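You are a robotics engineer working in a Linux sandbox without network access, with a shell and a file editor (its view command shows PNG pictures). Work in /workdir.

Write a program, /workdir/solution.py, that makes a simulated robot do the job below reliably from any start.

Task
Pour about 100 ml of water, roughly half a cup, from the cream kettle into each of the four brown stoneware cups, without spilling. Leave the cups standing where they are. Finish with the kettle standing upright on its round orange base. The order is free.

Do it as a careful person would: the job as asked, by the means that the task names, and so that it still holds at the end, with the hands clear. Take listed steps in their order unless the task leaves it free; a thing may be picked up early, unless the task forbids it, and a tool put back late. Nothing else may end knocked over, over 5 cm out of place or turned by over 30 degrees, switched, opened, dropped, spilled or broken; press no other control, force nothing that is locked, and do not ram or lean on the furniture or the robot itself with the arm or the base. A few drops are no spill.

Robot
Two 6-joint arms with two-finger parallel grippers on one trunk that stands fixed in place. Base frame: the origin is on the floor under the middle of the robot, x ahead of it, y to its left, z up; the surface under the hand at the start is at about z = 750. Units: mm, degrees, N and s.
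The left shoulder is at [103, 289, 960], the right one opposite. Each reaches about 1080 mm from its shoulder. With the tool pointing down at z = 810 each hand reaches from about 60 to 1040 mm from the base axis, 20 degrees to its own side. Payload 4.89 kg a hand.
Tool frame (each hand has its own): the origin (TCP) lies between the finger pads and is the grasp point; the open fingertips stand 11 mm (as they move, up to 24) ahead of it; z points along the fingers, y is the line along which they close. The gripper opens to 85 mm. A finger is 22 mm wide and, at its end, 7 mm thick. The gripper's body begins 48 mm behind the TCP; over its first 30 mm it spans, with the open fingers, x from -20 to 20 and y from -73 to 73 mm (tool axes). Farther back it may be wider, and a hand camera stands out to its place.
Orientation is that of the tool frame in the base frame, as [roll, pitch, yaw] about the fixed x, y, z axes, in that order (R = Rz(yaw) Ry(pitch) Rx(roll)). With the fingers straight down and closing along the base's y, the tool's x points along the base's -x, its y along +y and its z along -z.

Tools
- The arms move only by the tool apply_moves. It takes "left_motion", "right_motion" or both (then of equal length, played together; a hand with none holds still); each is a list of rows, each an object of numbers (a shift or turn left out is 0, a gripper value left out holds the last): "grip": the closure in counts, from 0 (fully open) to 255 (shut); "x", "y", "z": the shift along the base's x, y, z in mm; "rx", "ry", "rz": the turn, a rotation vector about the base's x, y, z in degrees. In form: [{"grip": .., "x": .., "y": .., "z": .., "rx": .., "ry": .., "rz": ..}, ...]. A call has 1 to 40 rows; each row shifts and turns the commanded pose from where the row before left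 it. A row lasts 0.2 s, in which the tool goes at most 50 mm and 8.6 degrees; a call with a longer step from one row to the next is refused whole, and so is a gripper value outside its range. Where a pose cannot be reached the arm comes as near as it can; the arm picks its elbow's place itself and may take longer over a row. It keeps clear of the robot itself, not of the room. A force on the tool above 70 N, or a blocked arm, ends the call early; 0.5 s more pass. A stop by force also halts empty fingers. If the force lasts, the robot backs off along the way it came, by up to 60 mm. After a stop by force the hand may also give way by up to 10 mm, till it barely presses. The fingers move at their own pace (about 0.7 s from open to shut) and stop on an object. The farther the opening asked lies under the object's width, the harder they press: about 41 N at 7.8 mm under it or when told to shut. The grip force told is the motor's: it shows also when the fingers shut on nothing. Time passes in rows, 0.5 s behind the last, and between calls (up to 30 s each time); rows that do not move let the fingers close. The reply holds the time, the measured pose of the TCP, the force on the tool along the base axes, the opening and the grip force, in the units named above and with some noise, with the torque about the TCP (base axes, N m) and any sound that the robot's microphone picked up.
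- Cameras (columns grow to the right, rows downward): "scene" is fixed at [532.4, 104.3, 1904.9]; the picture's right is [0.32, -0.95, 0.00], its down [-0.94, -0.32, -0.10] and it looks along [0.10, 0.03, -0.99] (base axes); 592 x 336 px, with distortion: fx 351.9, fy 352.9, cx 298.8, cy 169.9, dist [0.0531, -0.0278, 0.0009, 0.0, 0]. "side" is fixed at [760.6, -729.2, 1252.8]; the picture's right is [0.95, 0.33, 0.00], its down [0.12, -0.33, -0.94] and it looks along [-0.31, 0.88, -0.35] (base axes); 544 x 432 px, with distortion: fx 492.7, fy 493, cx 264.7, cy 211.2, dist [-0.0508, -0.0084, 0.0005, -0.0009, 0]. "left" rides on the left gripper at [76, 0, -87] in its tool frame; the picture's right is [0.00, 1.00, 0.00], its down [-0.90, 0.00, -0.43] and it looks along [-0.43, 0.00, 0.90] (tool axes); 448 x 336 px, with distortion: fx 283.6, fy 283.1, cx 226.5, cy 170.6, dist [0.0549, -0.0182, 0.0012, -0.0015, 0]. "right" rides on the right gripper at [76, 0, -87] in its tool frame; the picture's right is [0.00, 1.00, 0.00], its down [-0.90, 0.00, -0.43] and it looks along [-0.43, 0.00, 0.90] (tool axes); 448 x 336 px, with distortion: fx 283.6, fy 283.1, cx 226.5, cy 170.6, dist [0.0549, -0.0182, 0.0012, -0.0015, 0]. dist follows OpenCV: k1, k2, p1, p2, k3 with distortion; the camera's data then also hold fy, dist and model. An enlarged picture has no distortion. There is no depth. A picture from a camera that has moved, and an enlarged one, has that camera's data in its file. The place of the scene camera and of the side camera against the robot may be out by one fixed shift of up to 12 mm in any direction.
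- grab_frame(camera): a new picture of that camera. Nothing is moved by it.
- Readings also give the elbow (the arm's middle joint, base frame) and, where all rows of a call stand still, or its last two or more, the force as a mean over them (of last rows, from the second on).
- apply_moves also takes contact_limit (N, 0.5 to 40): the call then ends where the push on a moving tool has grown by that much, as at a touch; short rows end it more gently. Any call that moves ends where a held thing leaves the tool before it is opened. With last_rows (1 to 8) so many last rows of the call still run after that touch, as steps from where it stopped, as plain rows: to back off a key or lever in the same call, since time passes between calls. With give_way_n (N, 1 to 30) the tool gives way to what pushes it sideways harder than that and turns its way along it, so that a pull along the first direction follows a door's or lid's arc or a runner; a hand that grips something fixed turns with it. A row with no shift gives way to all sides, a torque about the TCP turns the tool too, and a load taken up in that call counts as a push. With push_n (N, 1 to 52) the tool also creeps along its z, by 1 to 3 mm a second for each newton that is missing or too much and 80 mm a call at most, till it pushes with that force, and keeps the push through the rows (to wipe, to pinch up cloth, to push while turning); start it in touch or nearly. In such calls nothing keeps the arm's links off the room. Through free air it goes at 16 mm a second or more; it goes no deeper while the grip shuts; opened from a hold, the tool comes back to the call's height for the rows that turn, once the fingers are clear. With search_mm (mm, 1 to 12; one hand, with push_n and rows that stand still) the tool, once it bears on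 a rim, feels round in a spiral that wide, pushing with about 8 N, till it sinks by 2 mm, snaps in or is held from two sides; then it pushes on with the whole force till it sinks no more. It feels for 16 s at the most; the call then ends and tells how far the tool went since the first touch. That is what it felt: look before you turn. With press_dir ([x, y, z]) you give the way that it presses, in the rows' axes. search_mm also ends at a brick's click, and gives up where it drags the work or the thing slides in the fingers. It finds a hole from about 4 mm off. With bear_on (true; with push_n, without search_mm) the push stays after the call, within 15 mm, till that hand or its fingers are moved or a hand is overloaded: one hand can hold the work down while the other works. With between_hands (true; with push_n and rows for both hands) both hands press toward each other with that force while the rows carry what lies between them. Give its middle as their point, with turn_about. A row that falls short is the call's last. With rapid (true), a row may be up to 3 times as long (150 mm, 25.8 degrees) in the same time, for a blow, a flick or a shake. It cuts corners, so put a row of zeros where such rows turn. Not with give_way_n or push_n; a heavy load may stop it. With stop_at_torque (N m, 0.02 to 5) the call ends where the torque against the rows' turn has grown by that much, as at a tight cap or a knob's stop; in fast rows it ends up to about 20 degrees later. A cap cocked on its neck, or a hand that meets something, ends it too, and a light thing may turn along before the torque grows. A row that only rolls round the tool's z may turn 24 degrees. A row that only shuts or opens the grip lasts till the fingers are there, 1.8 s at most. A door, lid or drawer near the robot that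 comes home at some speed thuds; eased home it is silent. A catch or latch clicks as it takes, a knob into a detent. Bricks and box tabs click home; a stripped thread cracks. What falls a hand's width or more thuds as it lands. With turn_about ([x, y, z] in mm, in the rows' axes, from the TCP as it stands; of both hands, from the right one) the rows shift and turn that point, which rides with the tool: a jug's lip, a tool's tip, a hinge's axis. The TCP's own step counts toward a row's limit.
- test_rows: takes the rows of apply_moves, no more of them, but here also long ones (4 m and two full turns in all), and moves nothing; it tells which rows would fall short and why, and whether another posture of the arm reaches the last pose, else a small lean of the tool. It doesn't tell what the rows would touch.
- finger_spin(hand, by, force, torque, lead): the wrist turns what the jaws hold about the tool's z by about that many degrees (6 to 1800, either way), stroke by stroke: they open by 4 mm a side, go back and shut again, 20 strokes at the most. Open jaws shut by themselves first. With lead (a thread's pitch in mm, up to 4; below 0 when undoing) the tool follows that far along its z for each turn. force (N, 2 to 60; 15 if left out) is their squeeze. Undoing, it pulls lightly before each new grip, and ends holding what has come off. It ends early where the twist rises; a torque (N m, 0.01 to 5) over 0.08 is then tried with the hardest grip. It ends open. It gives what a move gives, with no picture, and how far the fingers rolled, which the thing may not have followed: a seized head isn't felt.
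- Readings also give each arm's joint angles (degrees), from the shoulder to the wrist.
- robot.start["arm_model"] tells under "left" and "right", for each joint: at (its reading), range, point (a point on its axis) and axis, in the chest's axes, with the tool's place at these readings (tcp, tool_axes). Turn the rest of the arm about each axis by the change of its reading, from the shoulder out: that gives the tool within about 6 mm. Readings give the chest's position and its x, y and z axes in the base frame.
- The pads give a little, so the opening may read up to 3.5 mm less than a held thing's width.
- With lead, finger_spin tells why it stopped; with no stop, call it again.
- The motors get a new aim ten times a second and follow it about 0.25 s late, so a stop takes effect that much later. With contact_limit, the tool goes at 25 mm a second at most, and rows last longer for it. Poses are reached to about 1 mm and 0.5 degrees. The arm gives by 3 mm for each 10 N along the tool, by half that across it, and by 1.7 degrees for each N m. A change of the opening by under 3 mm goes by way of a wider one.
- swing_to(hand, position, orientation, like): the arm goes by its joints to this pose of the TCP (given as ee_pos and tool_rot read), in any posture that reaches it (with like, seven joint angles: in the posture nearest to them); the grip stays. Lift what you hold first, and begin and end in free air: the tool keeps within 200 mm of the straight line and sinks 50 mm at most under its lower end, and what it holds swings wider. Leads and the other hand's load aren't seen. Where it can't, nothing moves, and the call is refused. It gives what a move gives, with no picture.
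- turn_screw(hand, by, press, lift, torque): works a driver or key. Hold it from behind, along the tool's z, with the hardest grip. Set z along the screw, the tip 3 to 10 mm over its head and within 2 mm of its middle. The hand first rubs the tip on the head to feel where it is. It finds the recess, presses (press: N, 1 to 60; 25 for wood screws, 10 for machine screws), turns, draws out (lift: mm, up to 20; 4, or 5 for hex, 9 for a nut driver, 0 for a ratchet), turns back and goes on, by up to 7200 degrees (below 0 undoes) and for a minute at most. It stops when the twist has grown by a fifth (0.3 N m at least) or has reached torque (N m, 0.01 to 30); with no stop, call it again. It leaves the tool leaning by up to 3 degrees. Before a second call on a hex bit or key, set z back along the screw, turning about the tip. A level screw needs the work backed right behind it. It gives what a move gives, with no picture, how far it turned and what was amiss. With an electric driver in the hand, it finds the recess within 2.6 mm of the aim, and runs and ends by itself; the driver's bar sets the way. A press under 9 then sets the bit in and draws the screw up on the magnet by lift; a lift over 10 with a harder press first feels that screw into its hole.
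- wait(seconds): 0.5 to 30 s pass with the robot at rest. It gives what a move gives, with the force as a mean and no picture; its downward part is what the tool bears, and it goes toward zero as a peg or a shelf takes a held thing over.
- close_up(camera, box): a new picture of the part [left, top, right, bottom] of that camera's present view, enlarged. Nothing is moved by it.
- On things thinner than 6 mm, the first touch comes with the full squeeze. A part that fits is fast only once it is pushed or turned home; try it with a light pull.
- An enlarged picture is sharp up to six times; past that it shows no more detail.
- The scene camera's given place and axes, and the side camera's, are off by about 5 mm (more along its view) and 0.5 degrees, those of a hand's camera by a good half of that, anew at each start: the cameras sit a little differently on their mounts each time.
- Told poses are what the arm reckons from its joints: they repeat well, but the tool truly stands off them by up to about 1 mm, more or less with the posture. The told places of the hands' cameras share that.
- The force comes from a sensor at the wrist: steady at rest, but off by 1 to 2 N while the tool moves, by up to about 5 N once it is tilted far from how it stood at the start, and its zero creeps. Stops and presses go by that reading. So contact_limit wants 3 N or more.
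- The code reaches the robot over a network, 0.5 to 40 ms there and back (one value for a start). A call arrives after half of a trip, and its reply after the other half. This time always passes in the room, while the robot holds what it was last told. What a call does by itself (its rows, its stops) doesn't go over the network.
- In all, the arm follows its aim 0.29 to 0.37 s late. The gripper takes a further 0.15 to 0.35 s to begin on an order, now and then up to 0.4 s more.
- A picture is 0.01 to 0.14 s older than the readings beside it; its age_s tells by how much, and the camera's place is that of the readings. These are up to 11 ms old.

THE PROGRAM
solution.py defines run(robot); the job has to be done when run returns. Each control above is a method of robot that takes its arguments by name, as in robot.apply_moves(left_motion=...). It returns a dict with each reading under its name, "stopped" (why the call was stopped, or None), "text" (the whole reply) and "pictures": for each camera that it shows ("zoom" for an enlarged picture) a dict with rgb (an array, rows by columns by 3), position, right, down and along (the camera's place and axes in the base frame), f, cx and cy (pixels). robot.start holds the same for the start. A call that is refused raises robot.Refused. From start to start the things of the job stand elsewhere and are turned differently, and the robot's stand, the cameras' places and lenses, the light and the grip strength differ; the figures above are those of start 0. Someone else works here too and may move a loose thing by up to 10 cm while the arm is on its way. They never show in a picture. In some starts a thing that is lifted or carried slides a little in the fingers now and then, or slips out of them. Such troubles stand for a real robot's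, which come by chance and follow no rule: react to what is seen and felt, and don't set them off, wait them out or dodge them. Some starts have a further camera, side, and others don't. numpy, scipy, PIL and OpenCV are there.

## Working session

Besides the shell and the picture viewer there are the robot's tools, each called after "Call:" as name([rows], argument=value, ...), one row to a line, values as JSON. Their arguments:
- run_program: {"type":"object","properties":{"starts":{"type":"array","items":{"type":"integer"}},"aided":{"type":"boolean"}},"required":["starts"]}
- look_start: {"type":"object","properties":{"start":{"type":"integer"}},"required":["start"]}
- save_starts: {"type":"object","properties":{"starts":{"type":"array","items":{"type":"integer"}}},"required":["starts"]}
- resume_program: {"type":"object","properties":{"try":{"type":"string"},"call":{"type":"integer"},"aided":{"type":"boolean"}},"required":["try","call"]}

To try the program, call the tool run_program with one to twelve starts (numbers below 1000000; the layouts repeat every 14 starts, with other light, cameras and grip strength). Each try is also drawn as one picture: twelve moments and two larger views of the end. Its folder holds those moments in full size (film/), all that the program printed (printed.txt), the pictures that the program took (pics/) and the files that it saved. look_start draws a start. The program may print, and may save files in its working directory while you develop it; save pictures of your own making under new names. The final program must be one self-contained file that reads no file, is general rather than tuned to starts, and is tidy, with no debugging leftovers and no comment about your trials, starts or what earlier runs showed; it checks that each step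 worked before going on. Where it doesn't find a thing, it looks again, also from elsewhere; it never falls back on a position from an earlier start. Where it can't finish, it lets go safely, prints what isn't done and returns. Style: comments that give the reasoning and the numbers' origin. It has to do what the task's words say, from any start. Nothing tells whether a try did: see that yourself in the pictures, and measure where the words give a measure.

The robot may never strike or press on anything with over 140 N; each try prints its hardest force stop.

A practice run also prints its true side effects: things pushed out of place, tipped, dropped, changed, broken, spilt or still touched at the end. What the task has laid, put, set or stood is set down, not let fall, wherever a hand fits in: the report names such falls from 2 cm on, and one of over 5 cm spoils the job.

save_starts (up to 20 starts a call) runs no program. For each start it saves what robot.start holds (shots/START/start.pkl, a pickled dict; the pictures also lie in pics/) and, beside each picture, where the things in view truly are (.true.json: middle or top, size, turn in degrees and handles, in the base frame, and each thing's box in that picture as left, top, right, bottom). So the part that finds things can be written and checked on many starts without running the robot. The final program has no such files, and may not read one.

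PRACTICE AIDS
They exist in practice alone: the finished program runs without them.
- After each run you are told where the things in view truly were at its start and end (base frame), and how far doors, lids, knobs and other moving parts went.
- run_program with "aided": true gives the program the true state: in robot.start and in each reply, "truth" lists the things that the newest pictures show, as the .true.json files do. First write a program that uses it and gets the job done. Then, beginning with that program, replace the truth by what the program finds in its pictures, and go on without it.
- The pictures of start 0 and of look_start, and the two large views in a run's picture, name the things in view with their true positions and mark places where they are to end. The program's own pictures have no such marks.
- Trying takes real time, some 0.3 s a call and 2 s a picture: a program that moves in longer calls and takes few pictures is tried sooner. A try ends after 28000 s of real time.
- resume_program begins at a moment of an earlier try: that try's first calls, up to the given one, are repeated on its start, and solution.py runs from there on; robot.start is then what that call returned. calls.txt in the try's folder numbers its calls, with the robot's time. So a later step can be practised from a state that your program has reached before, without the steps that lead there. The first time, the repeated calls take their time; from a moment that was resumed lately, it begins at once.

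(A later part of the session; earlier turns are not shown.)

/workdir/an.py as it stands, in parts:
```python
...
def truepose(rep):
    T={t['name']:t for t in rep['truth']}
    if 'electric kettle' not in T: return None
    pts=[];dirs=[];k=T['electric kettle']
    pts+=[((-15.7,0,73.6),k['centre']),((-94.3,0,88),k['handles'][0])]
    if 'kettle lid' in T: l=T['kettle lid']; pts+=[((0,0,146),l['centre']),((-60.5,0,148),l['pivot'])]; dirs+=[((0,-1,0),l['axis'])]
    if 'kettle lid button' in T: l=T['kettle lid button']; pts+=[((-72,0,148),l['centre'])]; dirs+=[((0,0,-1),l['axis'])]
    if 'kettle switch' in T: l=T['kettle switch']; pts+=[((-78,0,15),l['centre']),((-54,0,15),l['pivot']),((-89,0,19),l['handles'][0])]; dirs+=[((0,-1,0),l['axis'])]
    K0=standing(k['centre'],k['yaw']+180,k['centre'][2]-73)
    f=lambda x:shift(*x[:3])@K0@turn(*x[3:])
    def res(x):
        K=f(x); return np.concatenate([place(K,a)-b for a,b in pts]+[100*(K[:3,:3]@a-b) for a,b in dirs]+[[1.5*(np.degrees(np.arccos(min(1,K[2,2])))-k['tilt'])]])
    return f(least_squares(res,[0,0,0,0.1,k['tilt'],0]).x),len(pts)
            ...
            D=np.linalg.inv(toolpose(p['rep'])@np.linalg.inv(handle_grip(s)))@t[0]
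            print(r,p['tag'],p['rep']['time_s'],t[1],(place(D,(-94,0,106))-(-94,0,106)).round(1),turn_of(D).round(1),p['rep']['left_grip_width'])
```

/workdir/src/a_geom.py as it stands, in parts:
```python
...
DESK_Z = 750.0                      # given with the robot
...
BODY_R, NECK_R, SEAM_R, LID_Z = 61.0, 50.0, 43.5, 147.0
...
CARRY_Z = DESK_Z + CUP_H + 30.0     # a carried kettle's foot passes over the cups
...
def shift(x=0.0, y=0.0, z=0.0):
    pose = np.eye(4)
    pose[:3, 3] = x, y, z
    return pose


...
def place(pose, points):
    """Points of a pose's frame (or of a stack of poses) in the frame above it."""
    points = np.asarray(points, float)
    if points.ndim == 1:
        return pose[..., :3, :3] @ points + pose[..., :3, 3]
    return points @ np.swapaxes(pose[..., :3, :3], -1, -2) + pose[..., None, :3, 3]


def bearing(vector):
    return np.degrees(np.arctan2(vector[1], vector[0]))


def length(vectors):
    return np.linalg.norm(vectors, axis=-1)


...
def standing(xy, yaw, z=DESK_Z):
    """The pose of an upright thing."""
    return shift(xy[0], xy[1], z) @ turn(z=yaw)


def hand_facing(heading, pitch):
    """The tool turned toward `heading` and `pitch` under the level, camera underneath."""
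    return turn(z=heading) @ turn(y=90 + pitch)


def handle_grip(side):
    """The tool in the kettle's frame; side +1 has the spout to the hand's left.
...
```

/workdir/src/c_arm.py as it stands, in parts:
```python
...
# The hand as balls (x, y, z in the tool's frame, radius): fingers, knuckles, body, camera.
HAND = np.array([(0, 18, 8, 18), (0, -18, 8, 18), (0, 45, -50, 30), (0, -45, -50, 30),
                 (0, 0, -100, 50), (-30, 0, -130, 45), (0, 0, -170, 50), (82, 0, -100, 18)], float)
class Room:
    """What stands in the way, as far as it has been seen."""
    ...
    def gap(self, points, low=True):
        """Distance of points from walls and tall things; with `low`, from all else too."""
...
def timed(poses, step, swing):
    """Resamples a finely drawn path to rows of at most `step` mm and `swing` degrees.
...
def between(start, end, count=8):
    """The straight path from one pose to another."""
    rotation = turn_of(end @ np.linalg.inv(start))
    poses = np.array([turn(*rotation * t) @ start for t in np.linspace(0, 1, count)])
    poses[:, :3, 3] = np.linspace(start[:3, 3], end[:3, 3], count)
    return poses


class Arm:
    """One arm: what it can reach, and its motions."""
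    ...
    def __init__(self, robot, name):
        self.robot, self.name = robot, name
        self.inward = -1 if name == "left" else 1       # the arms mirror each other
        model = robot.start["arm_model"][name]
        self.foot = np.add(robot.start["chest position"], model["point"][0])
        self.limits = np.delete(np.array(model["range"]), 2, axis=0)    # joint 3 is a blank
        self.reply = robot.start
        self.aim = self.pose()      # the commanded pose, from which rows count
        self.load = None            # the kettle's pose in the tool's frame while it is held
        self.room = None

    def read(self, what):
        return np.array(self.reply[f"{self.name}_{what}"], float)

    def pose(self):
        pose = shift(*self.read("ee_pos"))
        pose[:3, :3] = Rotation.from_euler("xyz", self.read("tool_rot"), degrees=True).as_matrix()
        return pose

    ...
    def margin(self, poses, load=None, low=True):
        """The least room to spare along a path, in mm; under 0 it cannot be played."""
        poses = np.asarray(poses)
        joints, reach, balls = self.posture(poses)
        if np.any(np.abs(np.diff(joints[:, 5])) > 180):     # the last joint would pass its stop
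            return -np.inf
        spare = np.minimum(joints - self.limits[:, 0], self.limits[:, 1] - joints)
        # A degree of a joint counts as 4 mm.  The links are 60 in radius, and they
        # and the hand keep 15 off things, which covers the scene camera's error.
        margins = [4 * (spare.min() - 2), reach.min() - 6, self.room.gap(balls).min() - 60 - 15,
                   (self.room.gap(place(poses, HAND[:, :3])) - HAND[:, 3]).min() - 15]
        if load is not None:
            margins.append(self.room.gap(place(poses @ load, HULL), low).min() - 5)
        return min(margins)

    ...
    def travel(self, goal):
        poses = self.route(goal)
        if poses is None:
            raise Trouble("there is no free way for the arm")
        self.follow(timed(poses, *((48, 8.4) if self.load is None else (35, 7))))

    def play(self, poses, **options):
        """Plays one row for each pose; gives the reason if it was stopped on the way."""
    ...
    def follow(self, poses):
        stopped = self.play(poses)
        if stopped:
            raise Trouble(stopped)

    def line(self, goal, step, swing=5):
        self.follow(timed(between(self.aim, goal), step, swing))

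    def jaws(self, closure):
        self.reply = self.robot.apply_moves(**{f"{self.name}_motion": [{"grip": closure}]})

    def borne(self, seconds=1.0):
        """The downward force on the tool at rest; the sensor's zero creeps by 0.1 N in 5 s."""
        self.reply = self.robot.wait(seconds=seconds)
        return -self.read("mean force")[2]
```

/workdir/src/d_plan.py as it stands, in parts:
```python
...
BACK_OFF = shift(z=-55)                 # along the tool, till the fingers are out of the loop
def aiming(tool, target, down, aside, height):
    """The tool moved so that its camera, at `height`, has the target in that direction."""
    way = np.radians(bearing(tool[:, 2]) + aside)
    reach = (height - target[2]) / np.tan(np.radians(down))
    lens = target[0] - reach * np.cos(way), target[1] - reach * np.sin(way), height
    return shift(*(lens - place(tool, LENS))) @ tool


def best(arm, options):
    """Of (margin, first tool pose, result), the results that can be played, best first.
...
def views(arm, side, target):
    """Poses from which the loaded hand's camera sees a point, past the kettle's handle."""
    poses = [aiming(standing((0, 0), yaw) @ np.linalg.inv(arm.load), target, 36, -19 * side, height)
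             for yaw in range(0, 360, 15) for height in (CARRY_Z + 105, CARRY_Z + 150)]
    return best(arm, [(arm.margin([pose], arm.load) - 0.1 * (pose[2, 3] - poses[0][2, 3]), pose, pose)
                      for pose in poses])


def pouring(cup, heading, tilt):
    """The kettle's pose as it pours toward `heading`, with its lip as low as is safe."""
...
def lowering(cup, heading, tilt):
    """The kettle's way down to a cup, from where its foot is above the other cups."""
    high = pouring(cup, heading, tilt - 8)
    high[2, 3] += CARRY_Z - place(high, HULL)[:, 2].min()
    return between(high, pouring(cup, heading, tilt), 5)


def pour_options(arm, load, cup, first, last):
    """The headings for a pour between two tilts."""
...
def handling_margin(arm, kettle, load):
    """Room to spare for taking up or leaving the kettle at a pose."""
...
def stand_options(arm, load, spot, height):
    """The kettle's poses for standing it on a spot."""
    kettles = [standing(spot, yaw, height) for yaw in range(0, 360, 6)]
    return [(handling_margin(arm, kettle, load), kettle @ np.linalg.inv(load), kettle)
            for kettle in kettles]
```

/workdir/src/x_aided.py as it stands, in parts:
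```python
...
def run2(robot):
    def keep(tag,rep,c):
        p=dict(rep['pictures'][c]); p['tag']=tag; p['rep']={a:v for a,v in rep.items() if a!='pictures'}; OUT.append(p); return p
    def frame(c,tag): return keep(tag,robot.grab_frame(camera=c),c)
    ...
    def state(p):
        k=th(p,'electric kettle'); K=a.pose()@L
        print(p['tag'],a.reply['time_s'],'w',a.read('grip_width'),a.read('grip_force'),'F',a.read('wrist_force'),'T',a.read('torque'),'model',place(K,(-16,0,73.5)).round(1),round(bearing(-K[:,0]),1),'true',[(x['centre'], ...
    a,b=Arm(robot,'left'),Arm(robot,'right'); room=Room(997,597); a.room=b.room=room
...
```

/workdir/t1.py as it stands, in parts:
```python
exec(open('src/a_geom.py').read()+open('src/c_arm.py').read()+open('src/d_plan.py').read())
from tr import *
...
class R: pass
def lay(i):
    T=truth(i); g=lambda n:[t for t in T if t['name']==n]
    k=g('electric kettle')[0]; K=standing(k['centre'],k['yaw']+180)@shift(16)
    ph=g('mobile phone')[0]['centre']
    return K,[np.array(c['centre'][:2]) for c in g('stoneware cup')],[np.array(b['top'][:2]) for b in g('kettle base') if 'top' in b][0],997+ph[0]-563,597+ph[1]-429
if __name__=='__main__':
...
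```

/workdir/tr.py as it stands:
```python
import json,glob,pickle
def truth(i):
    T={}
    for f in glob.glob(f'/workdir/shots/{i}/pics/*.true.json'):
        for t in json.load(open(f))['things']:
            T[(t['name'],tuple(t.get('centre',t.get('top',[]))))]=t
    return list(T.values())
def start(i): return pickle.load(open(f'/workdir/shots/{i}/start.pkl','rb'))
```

View /workdir/v/a.png

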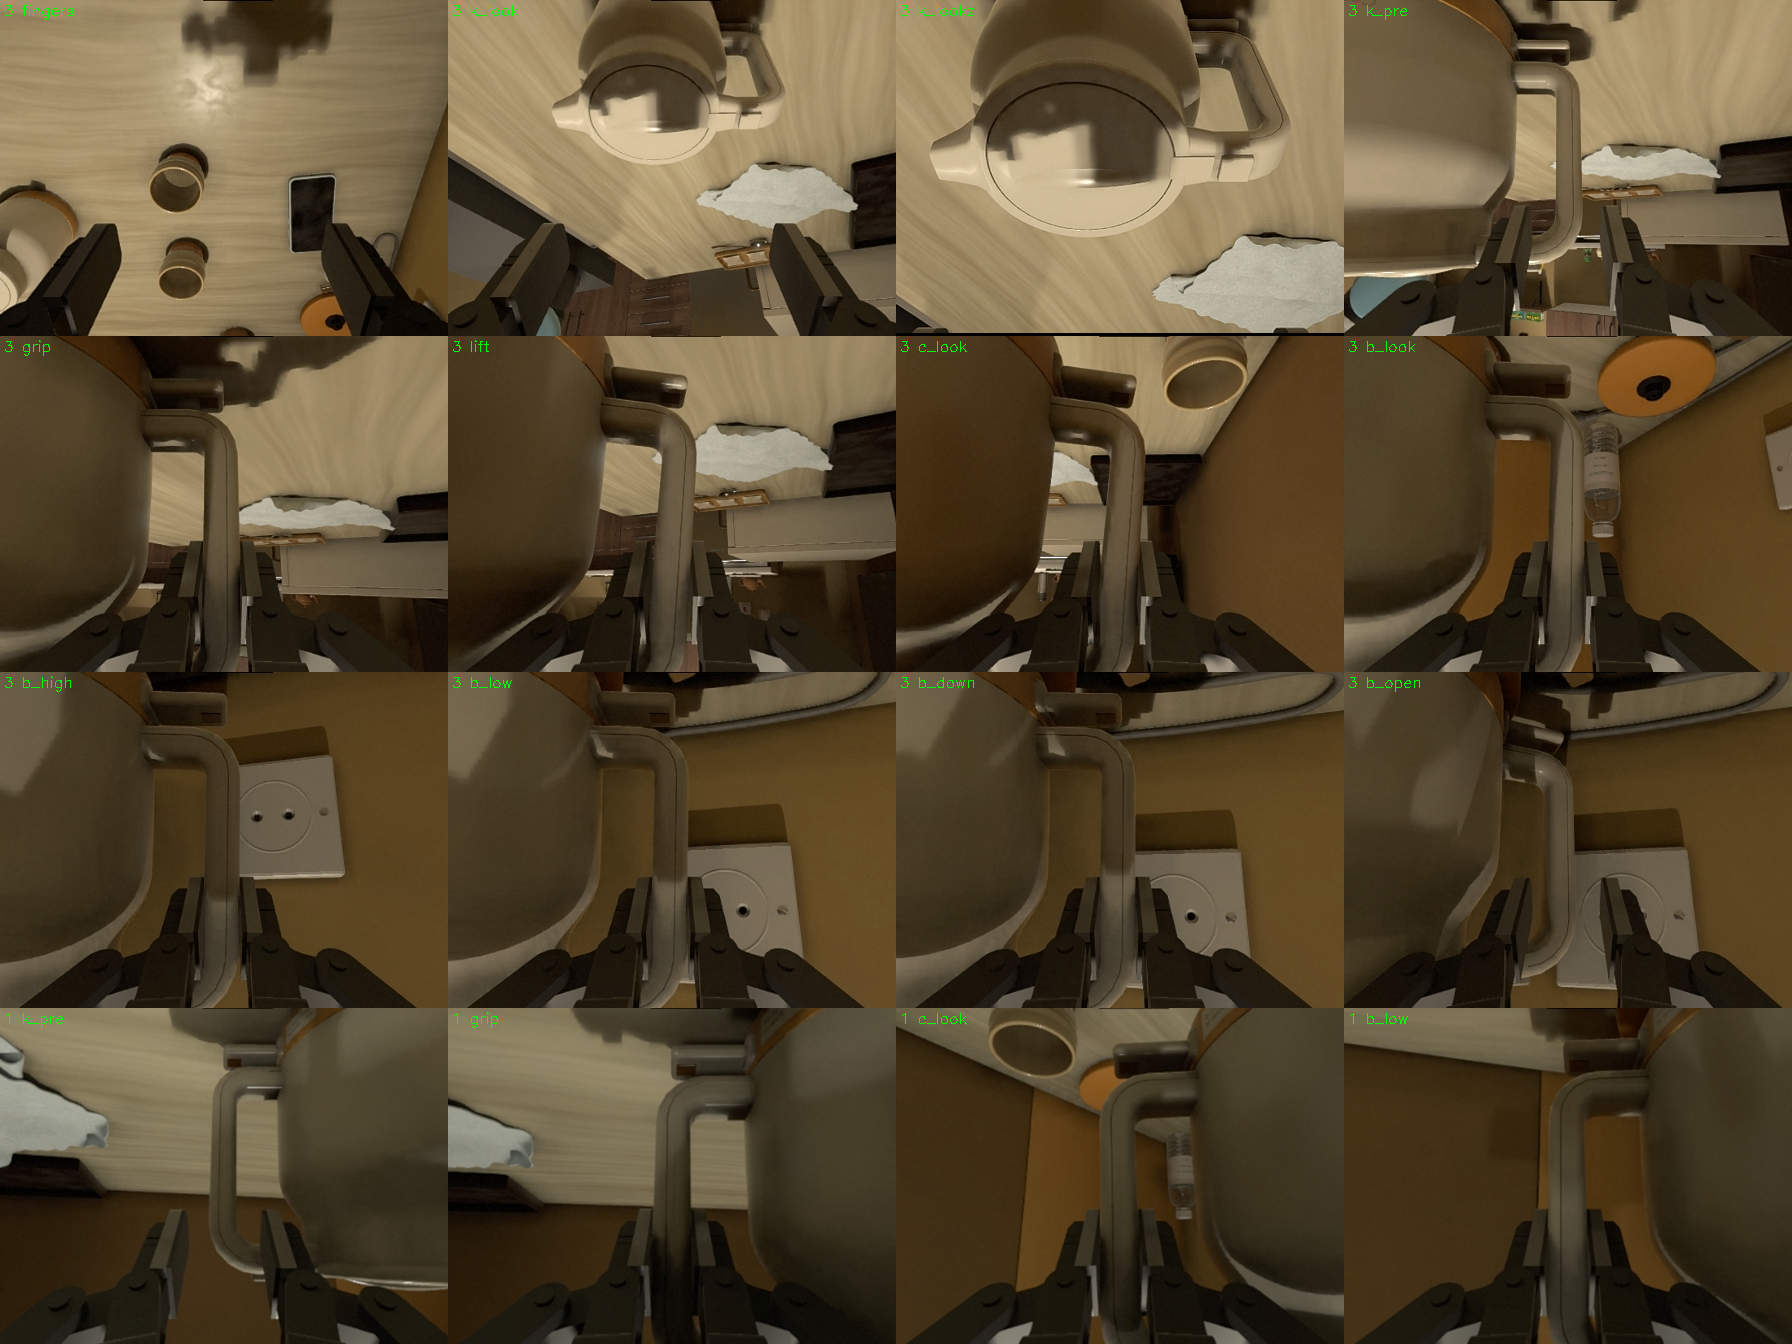

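```bash
cd /workdir && python - <<'E'
import re
s=open('src/c_arm.py').read()
s=s.replace("""HAND = np.array([(0, 18, 8, 18), (0, -18, 8, 18), (0, 45, -50, 30), (0, -45, -50, 30),""","""HAND = np.array([(0, 15, 8, 17), (0, -15, 8, 17), (0, 38, -55, 27), (0, -38, -55, 27),""")
s=s.replace("""(self.room.gap(place(poses, HAND[:, :3])) - HAND[:, 3]).min() - 15]""","""(self.room.gap(place(poses, HAND[:, :3])) - HAND[:, 3]).min() - 6]""")
open('src/c_arm.py','w').write(s)
E
cat > src/x_data.py <<'E'
import pickle
def project(p,P):
    d=np.asarray(P,float)-p['position']; z=d@p['along']; x=d@p['right']/z; y=d@p['down']/z
    if 'dist' in p:
        k1,k2,p1,p2,k3=p['dist']; r=x*x+y*y; g=1+k1*r+k2*r*r+k3*r**3
        x,y=x*g+2*p1*x*y+p2*(r+2*x*x), y*g+p1*(r+2*y*y)+2*p2*x*y
    return np.stack([p['f']*x+p['cx'],p.get('fy',p['f'])*y+p['cy']],-1)
OUT=[];LOG=[]
class Spy:
    def __init__(s,r): s.r=r; s.start=r.start; s.Refused=r.Refused
    def __getattr__(s,n):
        def f(**k):
            rep=getattr(s.r,n)(**k); LOG.append((n,len(OUT),{a:v for a,v in rep.items() if a!='pictures'})); return rep
        return f
def run(robot):
    try: run2(Spy(robot))
    except Exception as e: print('ERR',repr(e)[:200],len(OUT))
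    finally: pickle.dump((OUT,LOG),open('e.pkl','wb'))
def run2(robot):
    def keep(tag,rep,c,**k):
        p=dict(rep['pictures'][c]); p['tag']=tag; p['truth']=rep['truth']; p['tool']=a.pose(); p['load']=a.load; p.update(k); OUT.append(p); return p
    def frame(c,tag,**k): return keep(tag,robot.grab_frame(camera=c),c,**k)
    def zoom(c,ref,P,rad,tag,**k):
        u=project(ref,P); r=rad*ref['f']/((np.asarray(P)-ref['position'])@ref['along']); H,W=ref['rgb'].shape[:2]
        box=[max(0,u[0]-r),max(0,u[1]-r),min(W,u[0]+r),min(H,u[1]+r)]
        return keep(tag,robot.close_up(camera=c,box=[int(b) for b in box]),'zoom',at=np.array(P),**k)
    def cam():
        p=dict(robot.start['pictures']['left']); D=a.pose()@np.linalg.inv(T0); p['position']=place(D,p['position'])
        for n in('right','down','along'): p[n]=D[:3,:3]@p[n]
        return p
    th=lambda p,n:[t for t in p['truth'] if t['name']==n]
    a,b=Arm(robot,'left'),Arm(robot,'right'); room=Room(997,597); a.room=b.room=room; T0=a.pose()
    b.line(shift(330,-480,1100)@hand_facing(0,90),48); a.line(shift(360,330,1080)@hand_facing(0,90),48)
    S=frame('scene','scene'); frame('left','fingers')
    ta=ANG[min(ANG,key=lambda q:length(np.array(q)-S['position']))]
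    u=project(S,np.array([(x,y,z) for x in range(380,1090,20) for y in range(-350,690,20) for z in (750,)])); H,W=S['rgb'].shape[:2]
    for i,j in sorted({(int(x*3//W),int(y*3//H)) for x,y in u if 0<=x<W and 0<=y<H}):
        keep('tile',robot.close_up(camera='scene',box=[max(0,i*W//3-4),max(0,j*H//3-4),min(W,(i+1)*W//3+4),min(H,(j+1)*H//3+4)]),'zoom')
    k=th(S,'electric kettle')[0]; K=standing(k['centre'],k['yaw']+180)@shift(16)
    ph=th(S,'mobile phone')[0]['centre']; room.far_wall+=ph[0]-563; room.left_wall+=ph[1]-429-10
    room.cups=[np.array(c['centre'][:2]) for c in th(S,'stoneware cup')]; base=[np.array(t['top']) for t in th(S,'kettle base') if 'top' in t][0]
    for attempt in range(3):
        side=max((1,-1),key=lambda s:handling_margin(a,K,np.linalg.inv(handle_grip(s)))); G=handle_grip(side); L=np.linalg.inv(G)
        assert handling_margin(a,K,L)>0
        room.kettle=K; hd=bearing((K@G)[:,2])
        look=aiming(hand_facing(hd,75),place(K,(-15,0,LID_Z)),58,0,DESK_Z+LID_Z+175)
        if a.margin([look])<0: look=aiming(hand_facing(hd,65),place(K,(-15,0,LID_Z)),50,0,DESK_Z+LID_Z+165)
        a.travel(look); p=frame('left','k_look')
        k=th(p,'electric kettle')[0]; K2=standing(k['centre'],k['yaw']+180)@shift(16)
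        if length(K2[:2,3]-K[:2,3])>3: print('moved at look'); K=K2; continue
        a.jaws(160); a.line(K@G@BACK_OFF,30); p=frame('left','k_pre'); p=zoom('scene',S,place(K,(0,0,LID_Z)),150,'s_pre')
        k=th(p,'electric kettle')[0]; K2=standing(k['centre'],k['yaw']+180)@shift(16)
        if length(K2[:2,3]-K[:2,3])>3: print('moved at pre'); K=K2; a.line(look,30); continue
        break
    room.kettle=None
    a.line(K@G,12); a.jaws(255); w0=a.borne(); frame('left','grip')
    a.load=L; a.line(shift(z=CARRY_Z-DESK_Z)@a.aim,15); print('w',round(a.borne()-w0,2),a.read('grip_force'),a.read('grip_width'),'spill to',ta)
    def pour(cup,t,e,pic):
        h=best(a,pour_options(a,L,cup,min(t-6,35),e+1))[0]
        low=lowering(cup,h,35)@G; a.travel(low[0]); a.follow(timed(low,25,3))
        if pic:
            z=zoom('scene',S,(*cup,821),140,'s_pour'); tc=[np.array(c['centre'][:2]) for c in th(z,'stoneware cup')]
            if not tc or min(length(c-cup) for c in tc)>3: print('cup moved/hidden at pour'); a.follow(timed(low[::-1],25,3)); return False
        a.follow([pouring(cup,h,x)@G for x in [*np.linspace(35,t-1,int((t-36)/2)+4)[1:],*np.linspace(t-1,e,int(2*(e-t+1))+1)[1:],*[e]*10]])
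        a.follow(timed(np.array([*(pouring(cup,h,x)@G for x in np.linspace(e,35,10)),*low[::-1]]),25,3)); return True
    pour(np.array([min(K[0,3],750),K[1,3]]),41,ta,False); t=ta
    for cup,d in zip(sorted(room.cups,key=lambda c:-length(c-a.foot[:2])),np.roll([4,7,9,6],int(ta))):
        V=views(a,side,(*cup,821))[0]; a.travel(V); z=zoom('left',cam(),(*cup,821),70,'c_0')
        tc=[np.array(c['centre'][:2]) for c in th(z,'stoneware cup')]
        if not tc or min(length(c-cup) for c in tc)>3: print('cup moved at view'); continue
        if t+d>80 or not pour(cup,t,t+d,True): continue
        a.travel(V); zoom('left',cam(),(*cup,821),70,'c_w',tilts=(t,t+d)); t+=d
    V=views(a,side,base)[0]; a.travel(V); zoom('left',cam(),base,100,'b_look')
    K=best(a,stand_options(a,L,base,766))[0]
    a.travel(shift(z=CARRY_Z-766)@K@G)
    a.line(shift(z=32)@K@G,20)
    a.play(timed(between(a.aim,shift(z=-5)@K@G),2,5),contact_limit=10); print('down',round(a.pose()[2,3]-(K@G)[2,3],1))
    a.jaws(160); a.line(a.aim@BACK_OFF,12); a.line(shift(z=80)@a.aim,30); zoom('scene',S,base+[0,0,100],140,'s_end')
E
python - <<'E'
from tr import *
st=[14,15,16,17,18,19,20,21,22,23,25,27]; an=[48,48,44,52,56,60,64,68,72,48,46,54]
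A={tuple(float(x) for x in start(i)['pictures']['scene']['position']):a for i,a in zip(st,an) if i<20}
print(A)
E
```

```text
{(664.5, 196.5, 1904.6): 48, (921.7, 211.7, 1804.6): 48, (762.5, 273.6, 1864.9): 44, (843.9, -122.3, 2140.1): 52, (844.5, 221.7, 1884.4): 56, (560.7, 177.9, 1794.9): 60}
```

Call:
save_starts(starts=[20,21,22,23,24,25,26,27])

```text
shots/20: start.pkl, pics/000_scene.true.json, pics/000_right.true.json, pics/000_left.true.json, pics/000_side.true.json
shots/21: start.pkl, pics/000_scene.true.json, pics/000_right.true.json, pics/000_left.true.json, pics/000_side.true.json
shots/22: start.pkl, pics/000_scene.true.json, pics/000_right.true.json, pics/000_left.true.json, pics/000_side.true.json
shots/23: start.pkl, pics/000_scene.true.json, pics/000_right.true.json, pics/000_left.true.json, pics/000_side.true.json
shots/24: start.pkl, pics/000_scene.true.json, pics/000_right.true.json, pics/000_left.true.json, pics/000_side.true.json
shots/25: start.pkl, pics/000_scene.true.json, pics/000_right.true.json, pics/000_left.true.json, pics/000_side.true.json
shots/26: start.pkl, pics/000_scene.true.json, pics/000_right.true.json, pics/000_left.true.json, pics/000_side.true.json
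shots/27: start.pkl, pics/000_scene.true.json, pics/000_right.true.json, pics/000_left.true.json, pics/000_side.true.json
```

```bash
cd /workdir && python - <<'E'
from tr import *
st=[14,15,16,17,18,19,20,21,22,23,25,27]; an=[48,48,44,52,56,60,64,68,42,48,46,54]
A={tuple(float(x) for x in start(i)['pictures']['scene']['position']):a for i,a in zip(st,an)}
open('solution.py','w').write(''.join(open(f'src/{n}.py').read() for n in('a_geom','c_arm','d_plan','x_data'))+f'ANG={A}\n')
from t1 import *
for i in range(14,28):
    r=R(); r.start=start(i); K,cups,base,fw,lw=lay(i%14); room=Room(fw,lw-10); room.cups=cups
    o=[]
    for n in('left','right'):
      a=Arm(r,n); a.room=room
      for s in (1,-1):
        G=handle_grip(s); room.kettle=None; m=handling_margin(a,K,np.linalg.inv(G)); room.kettle=K; hd=bearing((K@G)[:,2])
        o.append((round(m),round(a.margin([aiming(hand_facing(hd,75),place(K,(-15,0,LID_Z)),58,0,DESK_Z+LID_Z+175)])),round(a.margin([aiming(hand_facing(hd,65),place(K,(-15,0,LID_Z)),50,0,DESK_Z+LID_Z+165)]))))
    print(i,K[:2,3].round(),[t['centre'] for t in truth(i) if t['name']=='electric kettle'],o)
E
```

```text
14 [ 550. -191.] [[566.0, -188.0, 824.0]] [(-169, 3, -54), (60, 75, 83), (78, 75, 83), (78, 75, 83)]
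15 [ 516. -106.] [[520.0, -122.0, 824.0]] [(78, 75, 83), (-37, 75, 70), (44, 75, 83), (-23, -8, -11)]
16 [ 644. -113.] [[659.0, -113.0, 824.0]] [(-152, 8, -38), (18, 75, 83), (76, 75, 83), (16, 75, 83)]
17 [574.  16.] [[589.0, 10.0, 824.0]] [(59, 75, 83), (78, 75, 83), (78, 75, 83), (-64, 75, 46)]
18 [488. -44.] [[501.0, -35.0, 824.0]] [(-23, 52, 42), (60, 75, 83), (78, 75, 83), (78, 75, 83)]
19 [719. -98.] [[731.0, -87.0, 824.0]] [(-225, -54, -118), (12, 75, 83), (-43, 75, 57), (12, 75, 83)]
20 [641. -28.] [[657.0, -24.0, 824.0]] [(-109, 56, 5), (60, 75, 83), (78, 75, 83), (-16, 75, 83)]
21 [573. -74.] [[557.0, -71.0, 824.0]] [(46, 75, 83), (65, 75, 72), (46, 75, 83), (78, 75, 83)]
22 [692. -96.] [[679.0, -87.0, 824.0]] [(17, 69, 67), (44, 54, 42), (-31, 75, 27), (44, 75, 83)]
23 [ 738. -140.] [[723.0, -133.0, 824.0]] [(12, 23, 33), (0, -18, -40), (-16, 75, 28), (70, 75, 83)]
24 [ 875. -169.] [[889.0, -160.0, 824.0]] [(-393, -212, -272), (2, -64, -16), (-163, -23, -47), (-16, 21, 32)]
25 [ 533. -218.] [[549.0, -219.0, 824.0]] [(-170, -2, -53), (70, 75, 83), (78, 75, 83), (78, 75, 83)]
26 [ 877. -117.] [[864.0, -108.0, 824.0]] [(-31, -93, -101), (-16, -89, -93), (-166, -61, -116), (78, 70, 83)]
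27 [771. -16.] [[755.0, -17.0, 824.0]] [(76, 75, 83), (-51, -2, -43), (1, 24, -16), (74, 75, 83)]
```

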